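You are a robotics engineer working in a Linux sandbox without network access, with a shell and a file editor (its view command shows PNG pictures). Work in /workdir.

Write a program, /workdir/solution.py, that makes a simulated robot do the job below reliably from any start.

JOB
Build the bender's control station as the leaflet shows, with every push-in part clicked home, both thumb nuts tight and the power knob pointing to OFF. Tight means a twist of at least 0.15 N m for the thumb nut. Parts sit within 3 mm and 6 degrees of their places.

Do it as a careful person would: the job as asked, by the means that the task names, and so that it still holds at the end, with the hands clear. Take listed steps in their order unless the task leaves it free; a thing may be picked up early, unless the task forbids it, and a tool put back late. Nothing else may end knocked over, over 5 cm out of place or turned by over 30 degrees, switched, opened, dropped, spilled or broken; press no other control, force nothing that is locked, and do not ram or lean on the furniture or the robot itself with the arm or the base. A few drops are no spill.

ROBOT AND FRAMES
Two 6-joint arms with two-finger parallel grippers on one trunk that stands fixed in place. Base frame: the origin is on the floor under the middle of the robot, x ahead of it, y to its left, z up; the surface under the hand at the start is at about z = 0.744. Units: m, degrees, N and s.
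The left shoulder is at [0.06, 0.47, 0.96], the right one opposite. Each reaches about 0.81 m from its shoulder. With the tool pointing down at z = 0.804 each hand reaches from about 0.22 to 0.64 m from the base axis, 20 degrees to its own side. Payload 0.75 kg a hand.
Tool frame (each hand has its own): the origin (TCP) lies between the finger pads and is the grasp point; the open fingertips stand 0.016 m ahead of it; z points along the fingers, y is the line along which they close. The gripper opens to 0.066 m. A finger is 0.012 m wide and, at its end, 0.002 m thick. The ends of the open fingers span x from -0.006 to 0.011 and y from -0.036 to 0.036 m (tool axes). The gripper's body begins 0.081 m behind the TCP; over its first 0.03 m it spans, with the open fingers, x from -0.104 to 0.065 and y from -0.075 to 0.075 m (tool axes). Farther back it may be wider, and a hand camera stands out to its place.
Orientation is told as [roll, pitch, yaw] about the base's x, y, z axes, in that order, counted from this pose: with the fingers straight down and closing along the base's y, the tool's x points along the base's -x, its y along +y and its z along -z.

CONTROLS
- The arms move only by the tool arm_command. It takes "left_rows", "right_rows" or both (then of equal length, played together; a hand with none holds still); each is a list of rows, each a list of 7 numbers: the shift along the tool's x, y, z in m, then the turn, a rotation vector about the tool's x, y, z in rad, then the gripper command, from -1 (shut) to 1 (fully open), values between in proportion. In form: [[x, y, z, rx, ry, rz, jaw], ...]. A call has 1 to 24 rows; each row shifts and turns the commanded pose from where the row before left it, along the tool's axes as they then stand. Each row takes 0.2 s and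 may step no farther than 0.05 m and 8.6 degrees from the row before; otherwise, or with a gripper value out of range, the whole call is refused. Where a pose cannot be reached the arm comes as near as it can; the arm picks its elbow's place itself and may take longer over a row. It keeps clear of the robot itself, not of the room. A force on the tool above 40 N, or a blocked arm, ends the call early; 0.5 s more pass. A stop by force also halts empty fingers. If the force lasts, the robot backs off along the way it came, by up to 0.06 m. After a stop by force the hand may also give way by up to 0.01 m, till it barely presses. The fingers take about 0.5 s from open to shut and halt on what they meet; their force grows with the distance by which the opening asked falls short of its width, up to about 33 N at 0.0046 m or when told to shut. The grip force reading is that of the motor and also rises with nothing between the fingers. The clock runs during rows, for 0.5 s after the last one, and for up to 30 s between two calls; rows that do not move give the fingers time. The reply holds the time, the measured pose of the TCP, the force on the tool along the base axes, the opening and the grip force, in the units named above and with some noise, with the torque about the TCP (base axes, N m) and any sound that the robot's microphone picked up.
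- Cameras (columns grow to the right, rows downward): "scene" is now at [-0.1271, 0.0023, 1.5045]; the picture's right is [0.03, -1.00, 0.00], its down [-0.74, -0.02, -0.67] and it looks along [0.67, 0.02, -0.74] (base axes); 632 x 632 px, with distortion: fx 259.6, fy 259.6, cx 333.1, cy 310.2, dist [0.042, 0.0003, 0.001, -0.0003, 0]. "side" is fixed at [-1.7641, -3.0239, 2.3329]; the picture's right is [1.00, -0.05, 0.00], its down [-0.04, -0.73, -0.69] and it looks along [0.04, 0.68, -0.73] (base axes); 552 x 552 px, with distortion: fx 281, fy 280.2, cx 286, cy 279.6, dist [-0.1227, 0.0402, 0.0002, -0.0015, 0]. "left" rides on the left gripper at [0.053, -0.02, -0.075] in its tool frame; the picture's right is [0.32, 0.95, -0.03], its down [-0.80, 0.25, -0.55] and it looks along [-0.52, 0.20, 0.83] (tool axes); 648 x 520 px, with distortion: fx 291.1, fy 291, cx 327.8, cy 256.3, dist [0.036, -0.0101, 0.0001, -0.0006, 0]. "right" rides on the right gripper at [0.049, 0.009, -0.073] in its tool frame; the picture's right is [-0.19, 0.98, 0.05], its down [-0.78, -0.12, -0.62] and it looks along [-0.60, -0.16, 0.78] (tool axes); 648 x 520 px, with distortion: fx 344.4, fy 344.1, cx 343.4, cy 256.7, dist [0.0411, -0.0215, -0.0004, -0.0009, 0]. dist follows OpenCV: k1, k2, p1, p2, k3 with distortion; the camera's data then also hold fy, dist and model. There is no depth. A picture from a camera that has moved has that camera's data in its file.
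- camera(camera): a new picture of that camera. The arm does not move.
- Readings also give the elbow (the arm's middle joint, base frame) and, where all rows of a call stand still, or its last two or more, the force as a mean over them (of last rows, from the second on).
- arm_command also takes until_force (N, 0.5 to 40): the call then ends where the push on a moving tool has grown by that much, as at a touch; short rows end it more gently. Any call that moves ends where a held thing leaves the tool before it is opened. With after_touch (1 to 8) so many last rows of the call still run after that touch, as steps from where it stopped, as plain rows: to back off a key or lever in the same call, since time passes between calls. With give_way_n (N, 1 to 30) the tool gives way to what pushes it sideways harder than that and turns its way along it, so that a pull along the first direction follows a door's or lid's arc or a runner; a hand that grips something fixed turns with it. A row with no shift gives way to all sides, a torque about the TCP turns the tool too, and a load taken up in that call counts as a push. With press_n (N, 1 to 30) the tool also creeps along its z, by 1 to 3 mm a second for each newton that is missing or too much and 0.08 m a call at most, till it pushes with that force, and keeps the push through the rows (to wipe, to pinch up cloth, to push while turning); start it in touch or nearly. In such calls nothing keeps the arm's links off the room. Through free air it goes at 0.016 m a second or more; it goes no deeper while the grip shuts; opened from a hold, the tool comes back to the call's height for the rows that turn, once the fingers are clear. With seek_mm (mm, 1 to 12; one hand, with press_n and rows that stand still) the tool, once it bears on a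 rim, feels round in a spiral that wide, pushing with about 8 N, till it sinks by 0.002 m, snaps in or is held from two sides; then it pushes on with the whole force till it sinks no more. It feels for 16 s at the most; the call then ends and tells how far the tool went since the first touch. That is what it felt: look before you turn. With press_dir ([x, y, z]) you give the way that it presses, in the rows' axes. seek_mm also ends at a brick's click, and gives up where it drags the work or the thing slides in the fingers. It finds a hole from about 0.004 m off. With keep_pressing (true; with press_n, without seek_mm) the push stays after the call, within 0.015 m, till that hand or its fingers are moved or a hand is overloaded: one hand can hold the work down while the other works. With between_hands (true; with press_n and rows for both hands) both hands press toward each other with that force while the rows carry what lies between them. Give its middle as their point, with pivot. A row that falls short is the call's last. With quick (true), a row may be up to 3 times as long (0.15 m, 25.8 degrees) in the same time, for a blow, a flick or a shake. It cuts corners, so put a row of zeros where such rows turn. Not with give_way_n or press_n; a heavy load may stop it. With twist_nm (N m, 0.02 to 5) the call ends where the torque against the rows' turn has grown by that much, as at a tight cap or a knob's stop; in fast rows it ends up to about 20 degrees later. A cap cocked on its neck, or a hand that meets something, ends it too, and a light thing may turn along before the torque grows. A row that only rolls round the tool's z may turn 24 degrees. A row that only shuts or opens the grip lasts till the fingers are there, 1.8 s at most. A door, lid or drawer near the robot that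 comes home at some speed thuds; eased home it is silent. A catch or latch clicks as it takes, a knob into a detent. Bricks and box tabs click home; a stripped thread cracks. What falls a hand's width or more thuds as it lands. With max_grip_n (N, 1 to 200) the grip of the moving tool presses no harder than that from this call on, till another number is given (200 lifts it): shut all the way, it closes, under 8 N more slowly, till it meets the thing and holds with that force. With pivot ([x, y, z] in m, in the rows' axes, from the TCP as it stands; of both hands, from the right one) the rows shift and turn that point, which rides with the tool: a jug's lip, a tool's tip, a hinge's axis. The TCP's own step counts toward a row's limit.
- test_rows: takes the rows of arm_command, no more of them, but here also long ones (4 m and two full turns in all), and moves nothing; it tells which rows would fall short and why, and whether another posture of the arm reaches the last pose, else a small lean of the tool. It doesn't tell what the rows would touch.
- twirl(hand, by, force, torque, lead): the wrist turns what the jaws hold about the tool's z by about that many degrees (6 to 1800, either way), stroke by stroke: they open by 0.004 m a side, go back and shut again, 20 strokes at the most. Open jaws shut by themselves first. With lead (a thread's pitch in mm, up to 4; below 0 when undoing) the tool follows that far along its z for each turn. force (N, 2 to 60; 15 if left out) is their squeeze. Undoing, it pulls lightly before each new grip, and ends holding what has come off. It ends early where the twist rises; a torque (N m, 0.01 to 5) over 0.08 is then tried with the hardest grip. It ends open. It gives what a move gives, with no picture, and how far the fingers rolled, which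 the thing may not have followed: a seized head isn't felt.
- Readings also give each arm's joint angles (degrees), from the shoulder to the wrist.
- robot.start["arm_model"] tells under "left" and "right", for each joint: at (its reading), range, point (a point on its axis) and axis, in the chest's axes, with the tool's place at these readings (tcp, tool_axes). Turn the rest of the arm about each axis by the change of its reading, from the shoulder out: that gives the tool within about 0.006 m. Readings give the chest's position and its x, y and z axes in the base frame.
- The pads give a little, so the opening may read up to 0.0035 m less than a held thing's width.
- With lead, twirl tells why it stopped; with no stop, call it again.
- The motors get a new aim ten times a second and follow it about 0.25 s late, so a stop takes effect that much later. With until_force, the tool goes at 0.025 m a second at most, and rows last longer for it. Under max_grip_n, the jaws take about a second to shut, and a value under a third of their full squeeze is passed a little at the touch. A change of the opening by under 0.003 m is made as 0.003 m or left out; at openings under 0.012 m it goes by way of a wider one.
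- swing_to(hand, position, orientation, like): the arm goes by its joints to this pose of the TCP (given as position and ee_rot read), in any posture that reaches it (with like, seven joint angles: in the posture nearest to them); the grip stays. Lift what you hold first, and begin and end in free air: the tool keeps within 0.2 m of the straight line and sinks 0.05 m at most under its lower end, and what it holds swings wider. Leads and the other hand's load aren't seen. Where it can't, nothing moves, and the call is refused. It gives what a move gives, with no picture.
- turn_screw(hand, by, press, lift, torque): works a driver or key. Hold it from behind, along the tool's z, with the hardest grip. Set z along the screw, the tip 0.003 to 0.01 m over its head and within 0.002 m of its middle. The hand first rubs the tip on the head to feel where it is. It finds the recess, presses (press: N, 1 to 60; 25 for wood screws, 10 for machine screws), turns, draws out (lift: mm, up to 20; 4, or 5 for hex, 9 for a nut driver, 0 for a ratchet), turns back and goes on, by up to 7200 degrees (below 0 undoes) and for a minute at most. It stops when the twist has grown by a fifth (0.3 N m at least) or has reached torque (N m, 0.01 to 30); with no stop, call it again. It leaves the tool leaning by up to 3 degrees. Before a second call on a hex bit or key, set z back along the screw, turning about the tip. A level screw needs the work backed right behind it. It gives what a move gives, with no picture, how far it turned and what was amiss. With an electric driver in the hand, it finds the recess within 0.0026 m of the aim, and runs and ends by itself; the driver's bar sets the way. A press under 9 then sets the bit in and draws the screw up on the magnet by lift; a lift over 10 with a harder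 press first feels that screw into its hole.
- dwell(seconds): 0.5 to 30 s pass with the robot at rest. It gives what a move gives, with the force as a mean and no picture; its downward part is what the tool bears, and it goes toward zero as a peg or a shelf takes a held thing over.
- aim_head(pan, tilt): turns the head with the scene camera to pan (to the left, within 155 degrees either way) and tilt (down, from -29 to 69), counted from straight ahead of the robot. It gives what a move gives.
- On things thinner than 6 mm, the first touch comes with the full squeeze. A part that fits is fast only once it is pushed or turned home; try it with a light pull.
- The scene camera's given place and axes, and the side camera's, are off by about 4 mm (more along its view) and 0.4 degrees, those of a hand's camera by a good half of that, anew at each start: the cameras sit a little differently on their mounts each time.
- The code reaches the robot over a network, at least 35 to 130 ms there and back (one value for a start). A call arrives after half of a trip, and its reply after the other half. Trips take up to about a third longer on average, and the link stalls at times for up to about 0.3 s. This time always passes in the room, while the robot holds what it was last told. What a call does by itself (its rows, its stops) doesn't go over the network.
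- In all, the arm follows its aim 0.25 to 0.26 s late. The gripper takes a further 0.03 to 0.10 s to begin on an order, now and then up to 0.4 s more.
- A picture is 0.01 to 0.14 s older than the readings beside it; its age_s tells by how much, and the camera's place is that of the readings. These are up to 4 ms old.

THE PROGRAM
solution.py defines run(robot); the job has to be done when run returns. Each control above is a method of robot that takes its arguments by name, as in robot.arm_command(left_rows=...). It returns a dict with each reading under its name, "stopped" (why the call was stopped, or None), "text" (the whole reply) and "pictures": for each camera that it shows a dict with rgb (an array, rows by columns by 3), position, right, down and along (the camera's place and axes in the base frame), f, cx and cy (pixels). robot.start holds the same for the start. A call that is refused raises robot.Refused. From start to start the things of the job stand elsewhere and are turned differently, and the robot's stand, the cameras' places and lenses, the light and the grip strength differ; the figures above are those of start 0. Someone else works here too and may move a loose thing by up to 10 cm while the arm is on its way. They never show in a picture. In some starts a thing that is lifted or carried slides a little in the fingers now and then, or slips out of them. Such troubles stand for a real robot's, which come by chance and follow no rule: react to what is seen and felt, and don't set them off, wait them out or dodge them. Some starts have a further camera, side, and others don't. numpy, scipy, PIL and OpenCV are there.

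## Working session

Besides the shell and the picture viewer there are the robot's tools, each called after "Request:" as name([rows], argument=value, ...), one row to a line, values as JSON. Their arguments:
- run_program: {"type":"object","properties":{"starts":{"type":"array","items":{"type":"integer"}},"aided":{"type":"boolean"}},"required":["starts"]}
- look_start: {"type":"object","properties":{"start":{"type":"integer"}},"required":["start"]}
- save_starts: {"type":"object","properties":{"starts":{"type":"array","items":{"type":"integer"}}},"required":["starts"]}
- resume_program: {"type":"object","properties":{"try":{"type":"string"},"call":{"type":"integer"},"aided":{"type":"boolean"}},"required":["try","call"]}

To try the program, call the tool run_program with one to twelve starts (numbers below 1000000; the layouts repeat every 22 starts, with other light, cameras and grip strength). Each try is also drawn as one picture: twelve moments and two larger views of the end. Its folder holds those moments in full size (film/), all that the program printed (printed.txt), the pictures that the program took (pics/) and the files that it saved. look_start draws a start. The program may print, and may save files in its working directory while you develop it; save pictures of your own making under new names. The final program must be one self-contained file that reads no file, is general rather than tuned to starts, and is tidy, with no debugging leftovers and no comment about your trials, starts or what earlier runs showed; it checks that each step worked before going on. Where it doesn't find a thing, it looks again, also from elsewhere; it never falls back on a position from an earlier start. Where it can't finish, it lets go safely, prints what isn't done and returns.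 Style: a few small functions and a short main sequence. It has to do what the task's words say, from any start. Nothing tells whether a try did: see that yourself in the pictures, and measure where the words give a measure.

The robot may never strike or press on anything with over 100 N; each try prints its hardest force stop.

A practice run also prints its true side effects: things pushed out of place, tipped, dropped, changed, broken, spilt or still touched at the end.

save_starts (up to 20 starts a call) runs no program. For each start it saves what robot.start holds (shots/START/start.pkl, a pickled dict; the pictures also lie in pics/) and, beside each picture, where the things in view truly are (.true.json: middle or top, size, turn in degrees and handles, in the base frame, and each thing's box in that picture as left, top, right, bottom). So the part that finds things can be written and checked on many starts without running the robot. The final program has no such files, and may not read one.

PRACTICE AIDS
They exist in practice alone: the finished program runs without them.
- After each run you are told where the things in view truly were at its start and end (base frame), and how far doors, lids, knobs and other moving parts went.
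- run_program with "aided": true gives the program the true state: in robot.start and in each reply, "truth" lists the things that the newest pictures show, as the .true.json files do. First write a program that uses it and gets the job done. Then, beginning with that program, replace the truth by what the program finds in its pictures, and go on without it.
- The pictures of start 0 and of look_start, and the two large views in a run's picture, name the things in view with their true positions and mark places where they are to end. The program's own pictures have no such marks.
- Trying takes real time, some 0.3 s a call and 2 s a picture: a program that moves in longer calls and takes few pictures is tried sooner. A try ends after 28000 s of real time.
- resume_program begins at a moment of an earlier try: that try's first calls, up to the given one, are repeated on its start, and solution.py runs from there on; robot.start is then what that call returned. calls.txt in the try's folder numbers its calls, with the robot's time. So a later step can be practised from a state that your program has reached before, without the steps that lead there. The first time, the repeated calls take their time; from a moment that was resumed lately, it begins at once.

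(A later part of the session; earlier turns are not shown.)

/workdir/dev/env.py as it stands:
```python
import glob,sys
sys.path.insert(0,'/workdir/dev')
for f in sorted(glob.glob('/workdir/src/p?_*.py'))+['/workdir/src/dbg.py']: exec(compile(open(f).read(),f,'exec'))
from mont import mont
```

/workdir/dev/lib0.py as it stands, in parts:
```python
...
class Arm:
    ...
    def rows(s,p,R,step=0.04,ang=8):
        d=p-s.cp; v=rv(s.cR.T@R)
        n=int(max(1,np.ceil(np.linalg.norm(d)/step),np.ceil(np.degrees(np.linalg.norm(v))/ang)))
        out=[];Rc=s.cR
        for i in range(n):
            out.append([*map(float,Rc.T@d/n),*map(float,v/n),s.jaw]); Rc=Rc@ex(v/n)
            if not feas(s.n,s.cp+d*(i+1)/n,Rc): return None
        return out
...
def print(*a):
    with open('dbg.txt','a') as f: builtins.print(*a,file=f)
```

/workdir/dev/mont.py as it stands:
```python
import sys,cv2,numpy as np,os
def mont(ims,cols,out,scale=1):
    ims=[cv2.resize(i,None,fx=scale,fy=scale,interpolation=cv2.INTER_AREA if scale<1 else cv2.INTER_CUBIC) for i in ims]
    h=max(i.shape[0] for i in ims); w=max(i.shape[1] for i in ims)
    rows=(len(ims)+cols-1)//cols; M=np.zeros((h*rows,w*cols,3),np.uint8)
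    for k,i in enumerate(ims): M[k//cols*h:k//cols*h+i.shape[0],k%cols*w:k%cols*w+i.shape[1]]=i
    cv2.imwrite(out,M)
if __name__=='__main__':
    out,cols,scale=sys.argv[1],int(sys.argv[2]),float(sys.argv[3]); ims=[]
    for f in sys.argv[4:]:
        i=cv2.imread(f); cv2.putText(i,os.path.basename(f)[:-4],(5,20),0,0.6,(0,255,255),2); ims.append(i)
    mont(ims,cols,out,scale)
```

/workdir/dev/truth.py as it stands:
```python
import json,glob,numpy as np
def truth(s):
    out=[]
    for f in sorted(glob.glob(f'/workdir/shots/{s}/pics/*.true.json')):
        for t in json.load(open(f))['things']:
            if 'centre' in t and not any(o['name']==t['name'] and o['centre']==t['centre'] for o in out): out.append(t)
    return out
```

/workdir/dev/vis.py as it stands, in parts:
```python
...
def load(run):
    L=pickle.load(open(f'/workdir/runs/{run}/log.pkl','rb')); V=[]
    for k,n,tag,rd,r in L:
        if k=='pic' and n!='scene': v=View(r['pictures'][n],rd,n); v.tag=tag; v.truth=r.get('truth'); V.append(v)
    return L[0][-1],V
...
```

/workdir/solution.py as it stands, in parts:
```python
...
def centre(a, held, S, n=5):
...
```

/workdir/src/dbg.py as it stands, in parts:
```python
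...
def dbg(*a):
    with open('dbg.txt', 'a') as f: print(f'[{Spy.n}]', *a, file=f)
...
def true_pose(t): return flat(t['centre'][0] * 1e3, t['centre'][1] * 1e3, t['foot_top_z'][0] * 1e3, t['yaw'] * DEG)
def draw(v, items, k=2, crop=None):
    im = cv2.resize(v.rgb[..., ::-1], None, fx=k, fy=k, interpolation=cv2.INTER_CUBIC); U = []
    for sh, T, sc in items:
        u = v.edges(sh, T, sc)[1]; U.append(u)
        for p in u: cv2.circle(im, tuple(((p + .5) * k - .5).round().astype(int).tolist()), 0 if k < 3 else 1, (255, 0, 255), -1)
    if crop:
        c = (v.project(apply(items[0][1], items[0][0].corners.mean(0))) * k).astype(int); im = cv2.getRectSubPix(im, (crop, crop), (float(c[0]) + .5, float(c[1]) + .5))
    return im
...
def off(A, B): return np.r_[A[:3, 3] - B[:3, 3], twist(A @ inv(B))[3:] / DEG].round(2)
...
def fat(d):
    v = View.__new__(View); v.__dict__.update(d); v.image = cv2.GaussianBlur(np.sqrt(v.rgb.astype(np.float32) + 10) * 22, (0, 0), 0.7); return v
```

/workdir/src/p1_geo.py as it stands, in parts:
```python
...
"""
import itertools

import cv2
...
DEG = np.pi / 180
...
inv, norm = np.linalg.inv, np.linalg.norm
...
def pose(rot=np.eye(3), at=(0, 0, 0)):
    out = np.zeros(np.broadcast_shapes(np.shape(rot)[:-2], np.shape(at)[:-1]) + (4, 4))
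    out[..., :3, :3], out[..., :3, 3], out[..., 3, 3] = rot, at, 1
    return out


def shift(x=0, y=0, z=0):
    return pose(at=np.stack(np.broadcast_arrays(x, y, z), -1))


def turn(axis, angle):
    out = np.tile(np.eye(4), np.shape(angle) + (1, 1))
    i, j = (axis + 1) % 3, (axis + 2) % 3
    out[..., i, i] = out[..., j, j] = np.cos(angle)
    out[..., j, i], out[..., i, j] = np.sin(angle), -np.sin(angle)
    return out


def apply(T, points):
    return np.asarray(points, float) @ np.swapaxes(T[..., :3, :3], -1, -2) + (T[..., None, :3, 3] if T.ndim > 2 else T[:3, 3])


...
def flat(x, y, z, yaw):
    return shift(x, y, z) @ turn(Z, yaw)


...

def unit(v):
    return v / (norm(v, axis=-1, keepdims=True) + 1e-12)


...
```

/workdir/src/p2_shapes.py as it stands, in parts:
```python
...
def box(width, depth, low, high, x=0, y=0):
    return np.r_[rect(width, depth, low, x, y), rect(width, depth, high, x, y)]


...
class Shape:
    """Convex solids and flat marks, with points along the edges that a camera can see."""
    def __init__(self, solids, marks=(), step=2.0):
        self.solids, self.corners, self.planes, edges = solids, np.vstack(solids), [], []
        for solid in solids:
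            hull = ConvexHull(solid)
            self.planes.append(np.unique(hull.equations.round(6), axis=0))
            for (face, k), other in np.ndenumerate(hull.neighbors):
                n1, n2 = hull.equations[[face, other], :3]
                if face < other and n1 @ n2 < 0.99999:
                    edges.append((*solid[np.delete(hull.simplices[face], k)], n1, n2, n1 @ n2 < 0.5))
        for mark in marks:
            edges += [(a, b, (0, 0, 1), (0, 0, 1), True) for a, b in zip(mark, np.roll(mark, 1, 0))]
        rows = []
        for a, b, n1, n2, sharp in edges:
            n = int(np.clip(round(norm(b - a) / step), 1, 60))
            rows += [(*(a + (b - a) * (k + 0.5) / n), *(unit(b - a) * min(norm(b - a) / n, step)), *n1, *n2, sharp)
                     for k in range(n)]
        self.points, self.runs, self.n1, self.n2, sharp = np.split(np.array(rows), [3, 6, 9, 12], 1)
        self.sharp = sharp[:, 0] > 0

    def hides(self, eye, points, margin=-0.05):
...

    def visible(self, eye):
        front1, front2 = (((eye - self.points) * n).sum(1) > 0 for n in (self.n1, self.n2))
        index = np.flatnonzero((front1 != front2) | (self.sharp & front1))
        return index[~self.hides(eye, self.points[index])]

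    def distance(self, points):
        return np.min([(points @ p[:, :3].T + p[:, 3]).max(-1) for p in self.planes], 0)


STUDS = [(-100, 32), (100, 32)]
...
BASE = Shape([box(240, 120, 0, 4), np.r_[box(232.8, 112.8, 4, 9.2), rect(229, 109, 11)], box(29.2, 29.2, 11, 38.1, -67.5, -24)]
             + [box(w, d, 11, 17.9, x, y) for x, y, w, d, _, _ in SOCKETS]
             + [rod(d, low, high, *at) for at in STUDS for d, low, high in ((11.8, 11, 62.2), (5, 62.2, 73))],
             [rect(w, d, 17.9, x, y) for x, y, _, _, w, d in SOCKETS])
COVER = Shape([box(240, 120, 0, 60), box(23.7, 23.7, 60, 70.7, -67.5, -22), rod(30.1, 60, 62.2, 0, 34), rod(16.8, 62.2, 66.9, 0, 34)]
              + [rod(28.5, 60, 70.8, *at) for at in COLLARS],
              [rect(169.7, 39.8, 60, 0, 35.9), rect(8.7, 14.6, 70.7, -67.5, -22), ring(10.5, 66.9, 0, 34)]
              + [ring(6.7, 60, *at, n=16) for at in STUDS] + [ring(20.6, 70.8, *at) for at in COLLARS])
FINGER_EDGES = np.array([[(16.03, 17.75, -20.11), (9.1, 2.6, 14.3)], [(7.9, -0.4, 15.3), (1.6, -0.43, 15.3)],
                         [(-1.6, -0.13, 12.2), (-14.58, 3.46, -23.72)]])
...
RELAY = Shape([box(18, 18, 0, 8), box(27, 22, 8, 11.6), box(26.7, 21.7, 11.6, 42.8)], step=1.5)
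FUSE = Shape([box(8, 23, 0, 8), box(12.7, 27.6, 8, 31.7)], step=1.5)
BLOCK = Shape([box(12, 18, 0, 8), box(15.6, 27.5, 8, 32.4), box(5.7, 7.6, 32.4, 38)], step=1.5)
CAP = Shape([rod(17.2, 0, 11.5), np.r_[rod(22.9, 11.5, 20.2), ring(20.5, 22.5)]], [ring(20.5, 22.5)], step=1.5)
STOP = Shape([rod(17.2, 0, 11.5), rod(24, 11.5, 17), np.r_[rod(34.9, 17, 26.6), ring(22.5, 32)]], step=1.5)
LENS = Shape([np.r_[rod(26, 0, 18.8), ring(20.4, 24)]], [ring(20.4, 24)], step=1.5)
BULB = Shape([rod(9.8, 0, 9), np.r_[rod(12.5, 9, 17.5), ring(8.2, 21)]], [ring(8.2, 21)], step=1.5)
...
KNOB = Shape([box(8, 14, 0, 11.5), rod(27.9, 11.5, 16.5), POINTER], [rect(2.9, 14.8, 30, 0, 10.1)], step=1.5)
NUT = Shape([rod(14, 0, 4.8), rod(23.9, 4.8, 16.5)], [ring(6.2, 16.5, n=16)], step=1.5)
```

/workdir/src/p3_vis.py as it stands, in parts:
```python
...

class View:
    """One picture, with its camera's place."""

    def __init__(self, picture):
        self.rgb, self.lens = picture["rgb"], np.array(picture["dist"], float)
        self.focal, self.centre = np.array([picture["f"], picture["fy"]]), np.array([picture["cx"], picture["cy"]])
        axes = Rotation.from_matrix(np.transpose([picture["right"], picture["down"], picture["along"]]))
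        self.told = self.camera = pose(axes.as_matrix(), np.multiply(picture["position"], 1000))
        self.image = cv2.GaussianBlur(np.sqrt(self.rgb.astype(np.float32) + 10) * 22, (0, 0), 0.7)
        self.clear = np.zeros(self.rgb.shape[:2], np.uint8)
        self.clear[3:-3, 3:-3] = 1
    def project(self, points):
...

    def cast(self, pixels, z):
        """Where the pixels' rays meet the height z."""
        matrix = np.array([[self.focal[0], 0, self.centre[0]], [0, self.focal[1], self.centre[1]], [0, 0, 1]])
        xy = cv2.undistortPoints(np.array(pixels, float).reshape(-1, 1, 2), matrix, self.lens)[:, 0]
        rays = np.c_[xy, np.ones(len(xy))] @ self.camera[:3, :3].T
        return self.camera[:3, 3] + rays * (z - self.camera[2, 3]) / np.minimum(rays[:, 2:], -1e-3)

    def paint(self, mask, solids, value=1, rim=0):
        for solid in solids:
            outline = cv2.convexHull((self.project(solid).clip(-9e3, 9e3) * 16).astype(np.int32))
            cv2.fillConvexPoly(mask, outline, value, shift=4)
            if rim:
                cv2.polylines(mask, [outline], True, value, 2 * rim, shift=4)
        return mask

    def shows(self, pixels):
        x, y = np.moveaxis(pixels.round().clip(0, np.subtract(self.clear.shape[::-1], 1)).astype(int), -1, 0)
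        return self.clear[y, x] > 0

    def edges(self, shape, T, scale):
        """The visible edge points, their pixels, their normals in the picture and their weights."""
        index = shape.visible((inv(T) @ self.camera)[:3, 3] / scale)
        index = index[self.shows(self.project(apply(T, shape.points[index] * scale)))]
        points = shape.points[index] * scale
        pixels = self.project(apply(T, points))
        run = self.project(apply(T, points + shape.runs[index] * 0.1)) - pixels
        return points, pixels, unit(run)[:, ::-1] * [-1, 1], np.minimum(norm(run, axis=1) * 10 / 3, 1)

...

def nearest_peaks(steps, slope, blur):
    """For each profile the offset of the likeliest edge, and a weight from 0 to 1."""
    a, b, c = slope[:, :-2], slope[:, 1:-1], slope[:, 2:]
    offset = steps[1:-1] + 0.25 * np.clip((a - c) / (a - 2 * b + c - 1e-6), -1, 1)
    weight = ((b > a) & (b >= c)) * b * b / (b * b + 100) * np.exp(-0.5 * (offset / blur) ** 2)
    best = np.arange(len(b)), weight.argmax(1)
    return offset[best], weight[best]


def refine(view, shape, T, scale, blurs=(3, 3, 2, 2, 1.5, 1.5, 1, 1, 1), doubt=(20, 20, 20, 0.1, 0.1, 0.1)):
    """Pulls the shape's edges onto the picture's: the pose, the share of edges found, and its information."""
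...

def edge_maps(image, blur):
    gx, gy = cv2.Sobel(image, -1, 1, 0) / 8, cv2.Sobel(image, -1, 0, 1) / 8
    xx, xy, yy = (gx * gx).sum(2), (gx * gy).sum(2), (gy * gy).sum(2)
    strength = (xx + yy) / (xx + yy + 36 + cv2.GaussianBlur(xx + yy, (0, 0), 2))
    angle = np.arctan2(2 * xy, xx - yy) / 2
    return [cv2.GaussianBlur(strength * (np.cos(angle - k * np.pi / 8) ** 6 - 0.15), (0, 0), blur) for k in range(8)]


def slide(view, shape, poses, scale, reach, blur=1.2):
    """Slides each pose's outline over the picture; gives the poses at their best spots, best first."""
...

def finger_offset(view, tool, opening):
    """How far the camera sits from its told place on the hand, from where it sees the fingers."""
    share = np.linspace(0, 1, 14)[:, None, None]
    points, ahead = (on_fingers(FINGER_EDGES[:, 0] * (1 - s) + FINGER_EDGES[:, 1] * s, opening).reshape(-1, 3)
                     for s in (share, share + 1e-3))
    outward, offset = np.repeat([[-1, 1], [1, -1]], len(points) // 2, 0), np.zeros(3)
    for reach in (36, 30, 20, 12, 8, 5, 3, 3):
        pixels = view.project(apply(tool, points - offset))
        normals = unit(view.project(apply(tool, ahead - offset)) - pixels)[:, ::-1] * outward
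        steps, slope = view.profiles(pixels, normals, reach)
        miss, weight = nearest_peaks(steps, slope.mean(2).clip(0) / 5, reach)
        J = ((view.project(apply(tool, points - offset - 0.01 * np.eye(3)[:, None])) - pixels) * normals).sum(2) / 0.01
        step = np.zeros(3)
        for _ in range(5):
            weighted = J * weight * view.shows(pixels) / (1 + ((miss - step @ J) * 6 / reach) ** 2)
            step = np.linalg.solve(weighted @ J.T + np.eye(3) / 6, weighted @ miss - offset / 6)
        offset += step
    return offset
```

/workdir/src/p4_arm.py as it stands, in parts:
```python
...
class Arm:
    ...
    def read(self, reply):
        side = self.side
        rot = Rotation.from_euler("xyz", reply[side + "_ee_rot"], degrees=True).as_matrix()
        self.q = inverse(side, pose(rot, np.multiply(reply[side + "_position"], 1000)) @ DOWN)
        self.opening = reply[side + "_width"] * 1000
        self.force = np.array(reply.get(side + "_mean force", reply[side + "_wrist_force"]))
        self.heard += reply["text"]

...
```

View /workdir/v/a.png

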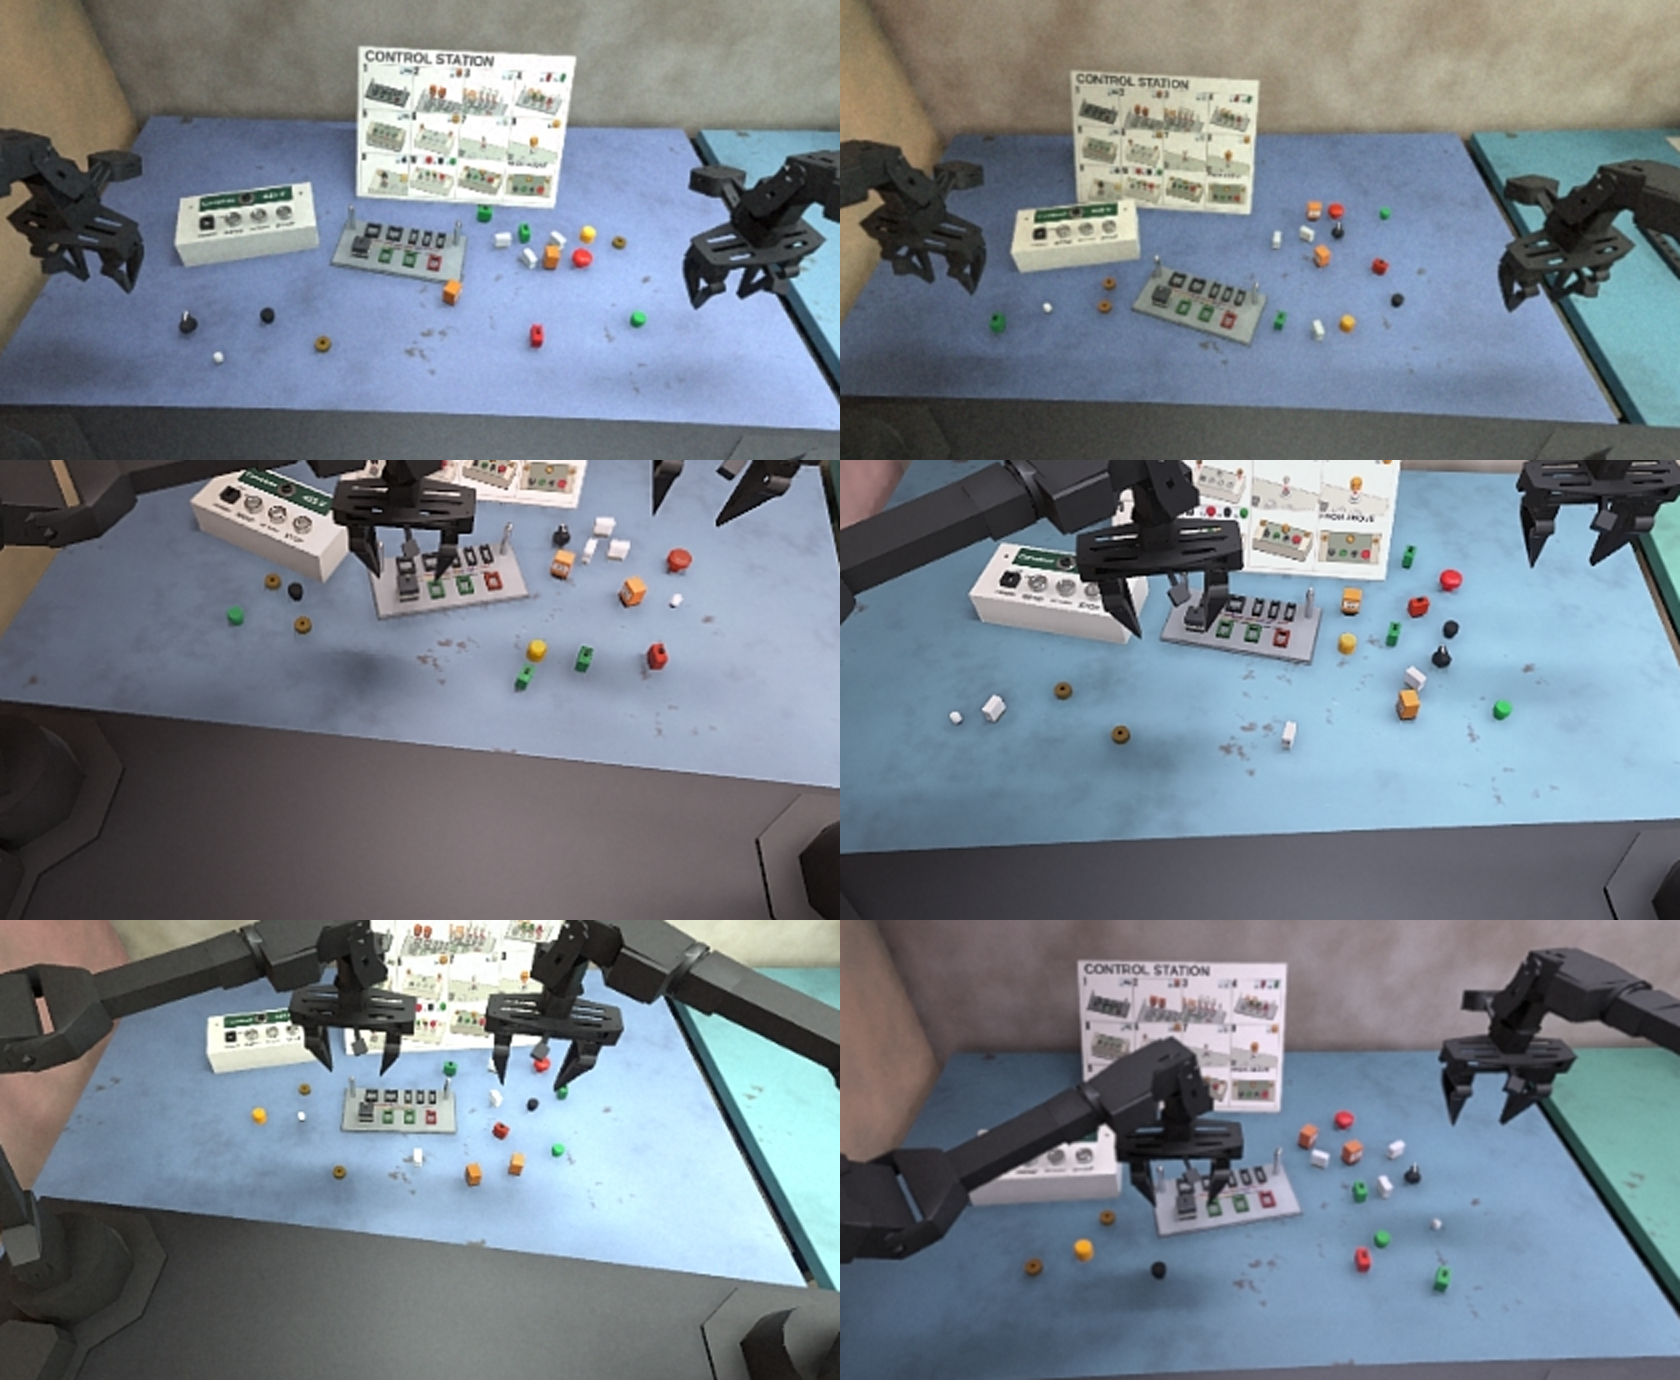

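```bash
cd /workdir; cat > dev/t1.py <<'EOF'
exec(open('/workdir/dev/env.py').read())
from scipy.optimize import least_squares
def go(v,table,px):
    px=(np.array(px)+.5)/2-.5+[130,190]
    def f(p):
        T=flat(p[0],p[1],table,p[2])@turn(X,p[3]); w,h=p[4:]
        return (v.project(apply(T,[(-w/2,h,0),(w/2,h,0),(w/2,0,0),(-w/2,0,0)][:len(px)]))-px).ravel()
    r=least_squares(f,[700,0,-1.57,1.2,400,300]); print(r.x/[1,1,DEG,DEG,1,1],r.fun)
for s,px in ((0,[(359,46),(575,56),(554,207),(357,198)]),(8,[(231,70),(419,80),(411,214),(236,205)])):
    D,table,scale,scene,tr=pickle.load(open(f'/workdir/runs/011_start{s}/D.pkl','rb')); go(fat(scene),table,px)
    v=fat(scene); print(v.cast((np.array([(150,117),(686,130),(838,370),(0,400)] if s==0 else [(110,135),(620,133),(825,422)])+.5)/2+[130,190],table).round())
st=pickle.load(open('shots/14/start.pkl','rb')); go(View(st['pictures']['scene']),742,[(1078-840,961-920),(1286-840,963-920),(1281-840,1111-920)])
print([(round(pickle.load(open(f'shots/{s}/start.pkl','rb'))['pictures']['scene']['f']),pickle.load(open(f'shots/{s}/start.pkl','rb'))['pictures']['scene']['rgb'].shape[0]) for s in range(42)])
print([pickle.load(open(f'shots/{s}/start.pkl','rb'))['head pan, tilt'] for s in range(0,42,3)])
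EOF
python3 dev/t1.py
```

```text
[679.23 -75.2  -92.96  60.16 416.1  300.38] [-0.12  0.48 -0.05 -0.48  0.05  0.48  0.14 -0.48]
[[ 961.  671.  745.]
 [ 946. -643.  745.]
 [ 310. -665.  745.]
 [ 221.  626.  745.]]
[691.68 173.68 -92.75  56.11 395.61 283.2 ] [-0.02  0.33  0.02 -0.32 -0.03  0.25  0.02 -0.26]
[[ 946.  747.  735.]
 [1001. -565.  735.]
 [ 234. -662.  735.]]
[786.05  25.54 -93.17  55.61 419.41 298.8 ] [ 0. -0.  0.  0.  0.  0.]
[(260, 632), (314, 632), (328, 632), (292, 632), (280, 632), (332, 632), (283, 632), (276, 632), (250, 632), (279, 632), (237, 632), (282, 632), (290, 632), (262, 632), (278, 632), (296, 632), (224, 632), (282, 632), (293, 632), (268, 632), (327, 632), (277, 632), (261, 632), (312, 632), (299, 632), (261, 632), (338, 632), (272, 632), (294, 632), (233, 632), (276, 632), (311, 632), (264, 632), (285, 632), (316, 632), (284, 632), (306, 632), (307, 632), (304, 632), (232, 632), (312, 632), (323, 632)]
[[1.7, 47.6], [7.0, 60.4], [-5.9, 43.8], [6.5, 45.6], [11.8, 49.0], [2.6, 47.9], [14.3, 45.7], [9.8, 52.7], [-10.1, 55.6], [-1.7, 52.4], [6.5, 59.6], [5.0, 44.7], [-4.7, 45.2], [1.5, 54.4]]
```

```bash
cd /workdir/src; mkdir -p old; cp p?_*.py x*.py old/; rm x[0-9].py
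cat > mk.sh <<'EOF'
#!/bin/bash
# ./mk.sh            -> tidy program;  ./mk.sh dbg.py [x.py] -> with logging
cd /workdir/src
if [ $# = 0 ]; then cat p?_*.py | grep -v '#D$' > ../solution.py; else cat p?_*.py "$@" > ../solution.py; fi
python3 -m py_compile ../solution.py
EOF
python3 - <<'EOF'
s=open('p1_geo.py').read()
s=s.replace("import itertools\n","from functools import cached_property\n")
s=s.replace("def unit(v):","def tilt_of(T):\n    return np.arccos(np.clip(T[..., 2, 2], -1, 1))\n\n\ndef unit(v):")
open('p1_geo.py','w').write(s)

s=open('p2_shapes.py').read()
s=s.replace("""        self.sharp = sharp[:, 0] > 0
""","""        self.sharp, self.middle = sharp[:, 0] > 0, (self.corners.min(0) + self.corners.max(0)) / 2
""")
s=s.replace("def visible(self, eye):","def visible(self, eye, most):").replace("""(self.sharp & front1))
""","""(self.sharp & front1))
        index = index[::len(index) // most + 1]
""")
a=s.index("\n    def distance"); b=s.index("\n\nSTUDS")
s=s[:a]+s[b:]
s=s.replace("FINGER_EDGES =","LEAFLET = Shape([apply(turn(X, 58 * DEG), box(406, 292, -2, 0, 0, 146))], step=5)\nFINGER_EDGES =")
s+='''

class Kind:
    """A kind of thing: how it looks, where it is gripped and where it goes."""

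    def __init__(self, name, shape, hue, turns=1, grip=0, seats=(), rim=0):
        self.name, self.shape, self.hue, self.turns, self.grip, self.seats, self.rim = name, shape, hue, turns, grip, seats, rim

    @cached_property
    def rests(self):
        """The ways in which it can lie, upright first."""
        weights = [ConvexHull(solid).volume for solid in self.shape.solids]
        corners = self.shape.corners - np.average([solid.mean(0) for solid in self.shape.solids], 0, weights)
        rests = [np.eye(4), turn(X, np.pi)]
        for quarter in range(max(4 // self.turns, 1)):
            rolled = turn(X, np.arange(40, 141) * DEG) @ turn(Z, quarter * np.pi / 2)
            height = -apply(rolled, corners)[..., 2].min(1)
            rests += list(rolled[1:-1][(height[1:-1] < height[:-2]) & (height[1:-1] < height[2:])])
        return rests

    def lying(self, rest, yaw, at, scale):
        """Its pose when it rests on the level of at, with its middle over that point."""
        turned = turn(Z, yaw) @ rest
        x, y, _ = apply(turned, self.shape.middle * scale)
        return pose(at=at) @ shift(-x, -y, -apply(turned, self.shape.corners * scale)[:, 2].min()) @ turned


ROUND = 24
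BASE_KIND, COVER_KIND, LEAFLET_KIND = Kind("base", BASE, "grey"), Kind("cover", COVER, "white"), Kind("leaflet", LEAFLET, "white")
NUT_KIND = Kind("thumb nut", NUT, "warm", ROUND, 10, [(*at, 60) for at in STUDS], 8)
INNER = [Kind("relay", RELAY, "warm", 2, 30, [(x, 31, 10) for x in (-60, -18)], 8),
         Kind("fuse carrier", FUSE, "white", 2, 23, [(x, 31, 10) for x in (19, 45, 71)], 8),
         Kind("green contact block", BLOCK, "green", 2, 23, [(x, -26, 10) for x in (-22.5, 22.5)], 8),
         Kind("red contact block", BLOCK, "warm", 2, 23, [(67.5, -26, 10)], 8)]
OUTER = [Kind("pilot bulb", BULB, "white", ROUND, 15.5, [(0, 34, 60)], 7),
         Kind("lamp lens", LENS, "warm", ROUND, 13, [(0, 34, 62.2)], 4.8),
         Kind("power knob", KNOB, "dark", 1, 24.5, [(-67.5, -22, 59.3)], 11.5),
         Kind("green button cap", CAP, "green", ROUND, 19.5, [(-22.5, -22, 59.3)], 11.5),
         Kind("black button cap", CAP, "dark", ROUND, 19.5, [(22.5, -22, 59.3)], 11.5),
         Kind("stop button cap", STOP, "warm", ROUND, 23, [(67.5, -22, 59.3)], 11.5)]
PARTS = INNER + [NUT_KIND] + OUTER
'''
open('p2_shapes.py','w').write(s)

s=open('p3_vis.py').read()
s=s.replace("def edges(self, shape, T, scale):","def edges(self, shape, T, scale, most=2000):").replace("[:3, 3] / scale)\n","[:3, 3] / scale, most)\n")
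s=s.replace('''

def nearest_peaks''','''
    def outline(self, shape, T, scale):
        """A window of the picture, and in it the masks of the shape and of a band round it."""
        solids = [apply(T, solid * scale) for solid in shape.solids]
        pixels = self.project(np.vstack(solids))
        (x0, y0), (x1, y1) = np.clip([pixels.min(0) - 6, pixels.max(0) + 7], 0, self.clear.shape[::-1]).astype(int)
        window = np.s_[min(y0, y1 - 1) if y1 else 0:max(y1, 1), min(x0, x1 - 1) if x1 else 0:max(x1, 1)]
        inside = self.paint(np.zeros_like(self.clear), solids)[window]
        band = cv2.dilate(inside, np.ones((9, 9))) - inside
        return window, inside * self.clear[window], band * self.clear[window]

    def contrast(self, kind, T, scale):
        """How much more of the kind's hue there is in its outline than round it."""
        window, inside, band = self.outline(kind.shape, T, scale)
        return (self.hues[kind.hue][window] * (inside / (inside.sum() + 1) - band / (band.sum() + 1))).sum()

    @cached_property
    def edge_maps(self):
        """How strong the edges are, for eight directions."""
        gx, gy = cv2.Sobel(self.image, -1, 1, 0) / 8, cv2.Sobel(self.image, -1, 0, 1) / 8
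        xx, xy, yy = (gx * gx).sum(2), (gx * gy).sum(2), (gy * gy).sum(2)
        strength = (xx + yy) / (xx + yy + 36 + cv2.GaussianBlur(xx + yy, (0, 0), 2))
        angle = np.arctan2(2 * xy, xx - yy) / 2
        return [np.pad(cv2.GaussianBlur(strength * (np.cos(angle - k * np.pi / 8) ** 6 - 0.15), (0, 0), 1.2) * self.clear, PAD)
                for k in range(8)]

    @cached_property
    def hues(self):
        """For each hue, how far each pixel has it; the table's colour is the yardstick."""
        level = 2 * np.log(self.image)
        small = cv2.resize(level, None, fx=1 / 8, fy=1 / 8, interpolation=cv2.INTER_AREA)
        tint = small - small.mean(2, keepdims=True)
        blue = tint[..., 2] - tint[..., 0]
        usual = np.median(small[blue >= min(0.22, blue.max())], 0)
        table = np.float32(norm(tint - usual + usual.mean(), axis=2) < 0.1) * (small[..., 2] > usual[2] - 0.7)
        ground = (cv2.GaussianBlur(small * table[..., None], (0, 0), 5) + 1e-3 * usual) / (cv2.GaussianBlur(table, (0, 0), 5) + 1e-3)[..., None]
        red, green, blue = np.moveaxis(level - cv2.resize(ground, level.shape[1::-1]), 2, 0)
        greenish = ramp(green - np.maximum(red, blue), 0.12, 0.3)
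        warm = ramp(red - blue, 0.85, 1.1) * (1 - greenish)
        plain = (1 - greenish) * (1 - warm)
        dark, untinted = ramp(-blue, 0.6, 1) * plain, ramp(red - blue, 0.1, 0.25) * plain
        return {"green": greenish, "warm": warm, "dark": dark * ramp(red - blue, 0, 0.2), "grey": untinted,
                "white": untinted * ramp(red, 0, 0.35)}


def ramp(value, low, high):
    return np.clip((value - low) / (high - low), 0, 1)


def nearest_peaks''')
s=s.replace("\n\nclass View:","\nPAD = 80\n\n\nclass View:")
a=s.index("def edge_maps(image"); b=s.index("def finger_offset")
s=s[:a]+'''def slide(view, kind, poses, scale, reach, level=True):
    """Slides each pose's outline over the picture, on its level or round the camera; gives the best spots, best first."""
    hue, size, results = np.pad(view.hues[kind.hue], PAD), 2 * reach + 1, []
    for T in poses:
        _, pixels, normals, length = view.edges(kind.shape, T, scale, 200)
        if len(pixels) < 12:
            continue
        (rows, columns), inside, band = view.outline(kind.shape, T, scale)
        around = hue[rows.start + PAD - reach:rows.stop + PAD + reach, columns.start + PAD - reach:columns.stop + PAD + reach]
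        votes = 0.3 * cv2.matchTemplate(around, np.float32(inside / (inside.sum() + 1) - band / (band.sum() + 1)), cv2.TM_CCORR)
        bins = np.round(np.arctan2(normals[:, 1], normals[:, 0]) * 8 / np.pi).astype(int) % 8
        for (x, y), k, weight in zip((pixels.round().astype(int) + PAD - reach).tolist(), bins, (length / length.sum()).tolist()):
            votes += weight * view.edge_maps[k][y:y + size, x:x + size]
        middle, eye = apply(T, kind.shape.middle * scale), view.camera[:3, 3]
        move = np.array(np.unravel_index(votes.argmax(), votes.shape))[::-1] - reach
        ray = view.rays(view.project(middle) + move)[0]
        distance = (middle[2] - eye[2]) / min(ray[2], -1e-3) if level else norm(middle - eye)
        results.append((votes.max(), pose(at=eye + ray * distance - middle) @ T))
    return [T for _, T in sorted(results, key=lambda r: -r[0])]


'''+s[b:]
a=s.index("    def cast("); b=s.index("    def paint(")
s=s[:a]+'''    def rays(self, pixels):
        matrix = np.array([[self.focal[0], 0, self.centre[0]], [0, self.focal[1], self.centre[1]], [0, 0, 1]])
        xy = cv2.undistortPoints(np.array(pixels, float).reshape(-1, 1, 2), matrix, self.lens)[:, 0]
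        return unit(np.c_[xy, np.ones(len(xy))]) @ self.camera[:3, :3].T

    def cast(self, pixels, z):
        """Where the pixels' rays meet the height z."""
        rays = self.rays(pixels)
        return self.camera[:3, 3] + rays * (z - self.camera[2, 3]) / np.minimum(rays[:, 2:], -1e-3)

'''+s[b:]
open('p3_vis.py','w').write(s)
EOF
cat > ../dev/t1.py <<'EOF'
exec(open('/workdir/dev/env.py').read())
from truth import truth
def find_big(view, kind, table, scale):
    yaws = np.arange(-120, -59, 7.5) if kind is LEAFLET_KIND else np.arange(-180, 0, 12)
    grid = np.array([(x, y, table + kind.shape.middle[2]) for x in range(300, 960, 20) for y in range(-500, 560, 20)])
    pixels = view.project(grid); grid, pixels = grid[view.shows(pixels)], pixels[view.shows(pixels)].astype(int)
    dense = cv2.GaussianBlur(view.hues[kind.hue] * view.clear, (0, 0), 6)[pixels[:, 1], pixels[:, 0]]
    poses = []
    while dense.max() > 0.4:
        at = grid[dense.argmax()]; dense[norm(grid - at, axis=1) < 110] = 0
        poses += [kind.lying(np.eye(4), yaw * DEG, (*at[:2], table), scale) for yaw in yaws]
    poses = slide(view, kind, poses, scale, 28)[:6]
    fits = []
    for size in (scale*.94, scale, scale*1.06):
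        ps = slide(view, kind, [T @ turn(Z, d * DEG) for T in poses for d in (-4, 0, 4)], size, 6)[:3]
        fits += [(*refine(view, kind.shape, T, size, (2, 1.5, 1, 1), (20, 20, .01, 1e-4, 1e-4, .1))[:2], size) for T in ps]
    return max([(s + .5*view.contrast(kind, T, size), s, size, T) for T, s, size in fits], key=lambda r: r[0])
ims=[]
for s in (0,8,-3,-5,-10,-14):
    if s>=0: v=fat(pickle.load(open(f'/workdir/runs/011_start{s}/D.pkl','rb'))[3])
    else: v=View(pickle.load(open(f'/workdir/shots/{-s}/start.pkl','rb'))['pictures']['scene'])
    items=[]; t0=time.time(); c=v.clear.copy()
    for k in (LEAFLET_KIND,COVER_KIND,BASE_KIND):
        tot,sc,size,T=find_big(v,k,744,1.); items.append((k.shape,T,size)); v.paint(v.clear,[apply(T,x*size) for x in k.shape.solids],0)
        t=[true_pose(t) for t in truth(abs(s)) if 'station '+k.name in t['name']]
        print(s,k.name,'%.2f %.2f %.2f'%(tot,sc,size),off(T,t[0] if t else np.eye(4))[[0,1,5]],'%.1fs'%(time.time()-t0))
    v.clear=c; ims.append(draw(v,items,2)[330:830,260:1100])
mont(ims,2,'/workdir/v/a.png',.8)
EOF
OMP_NUM_THREADS=1 python3 ../dev/t1.py
```

```text
0 leaflet 0.98 0.74 1.00 [682.79 -82.63 -93.7 ] 0.6s
0 cover 1.15 0.79 1.06 [ 5.39 19.73  0.28] 1.0s
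0 base 0.08 0.00 0.94 [ 250.79 -262.18   92.  ] 1.6s
8 leaflet 0.99 0.78 0.94 [681.93 167.25 -91.76] 0.7s
8 cover 1.15 0.74 1.00 [ 2.76 -3.37  0.02] 1.1s
8 base 1.18 0.74 0.94 [ 2.44  0.92 -0.18] 1.8s
-3 leaflet 0.91 0.78 1.06 [718.1   13.05 -90.67] 0.7s
-3 cover 1.07 0.72 1.06 [-5.03  6.82  0.03] 1.2s
-3 base 1.07 0.73 1.06 [-2.41  9.88  0.5 ] 2.2s
-5 leaflet 0.89 0.70 0.94 [780.12 -89.21 -97.61] 0.7s
-5 cover 1.02 0.67 0.94 [  99.07 -400.56    6.72] 1.0s
-5 base 1.08 0.73 0.94 [-7.56 -0.6   1.08] 2.1s
-10 leaflet 0.69 0.54 0.94 [810.28 -60.94 -77.8 ] 0.5s
-10 cover 1.09 0.76 0.94 [-9.72 -6.02  0.95] 0.9s
-10 base 1.20 0.81 0.94 [-5.85 -7.29  1.37] 2.0s
-14 leaflet 0.79 0.67 1.00 [791.53  22.3  -95.01] 0.6s
-14 cover 0.74 0.45 1.06 [-5.65  8.75  1.82] 1.1s
-14 base 1.08 0.70 1.06 [-0.16  8.97  0.6 ] 2.1s
```

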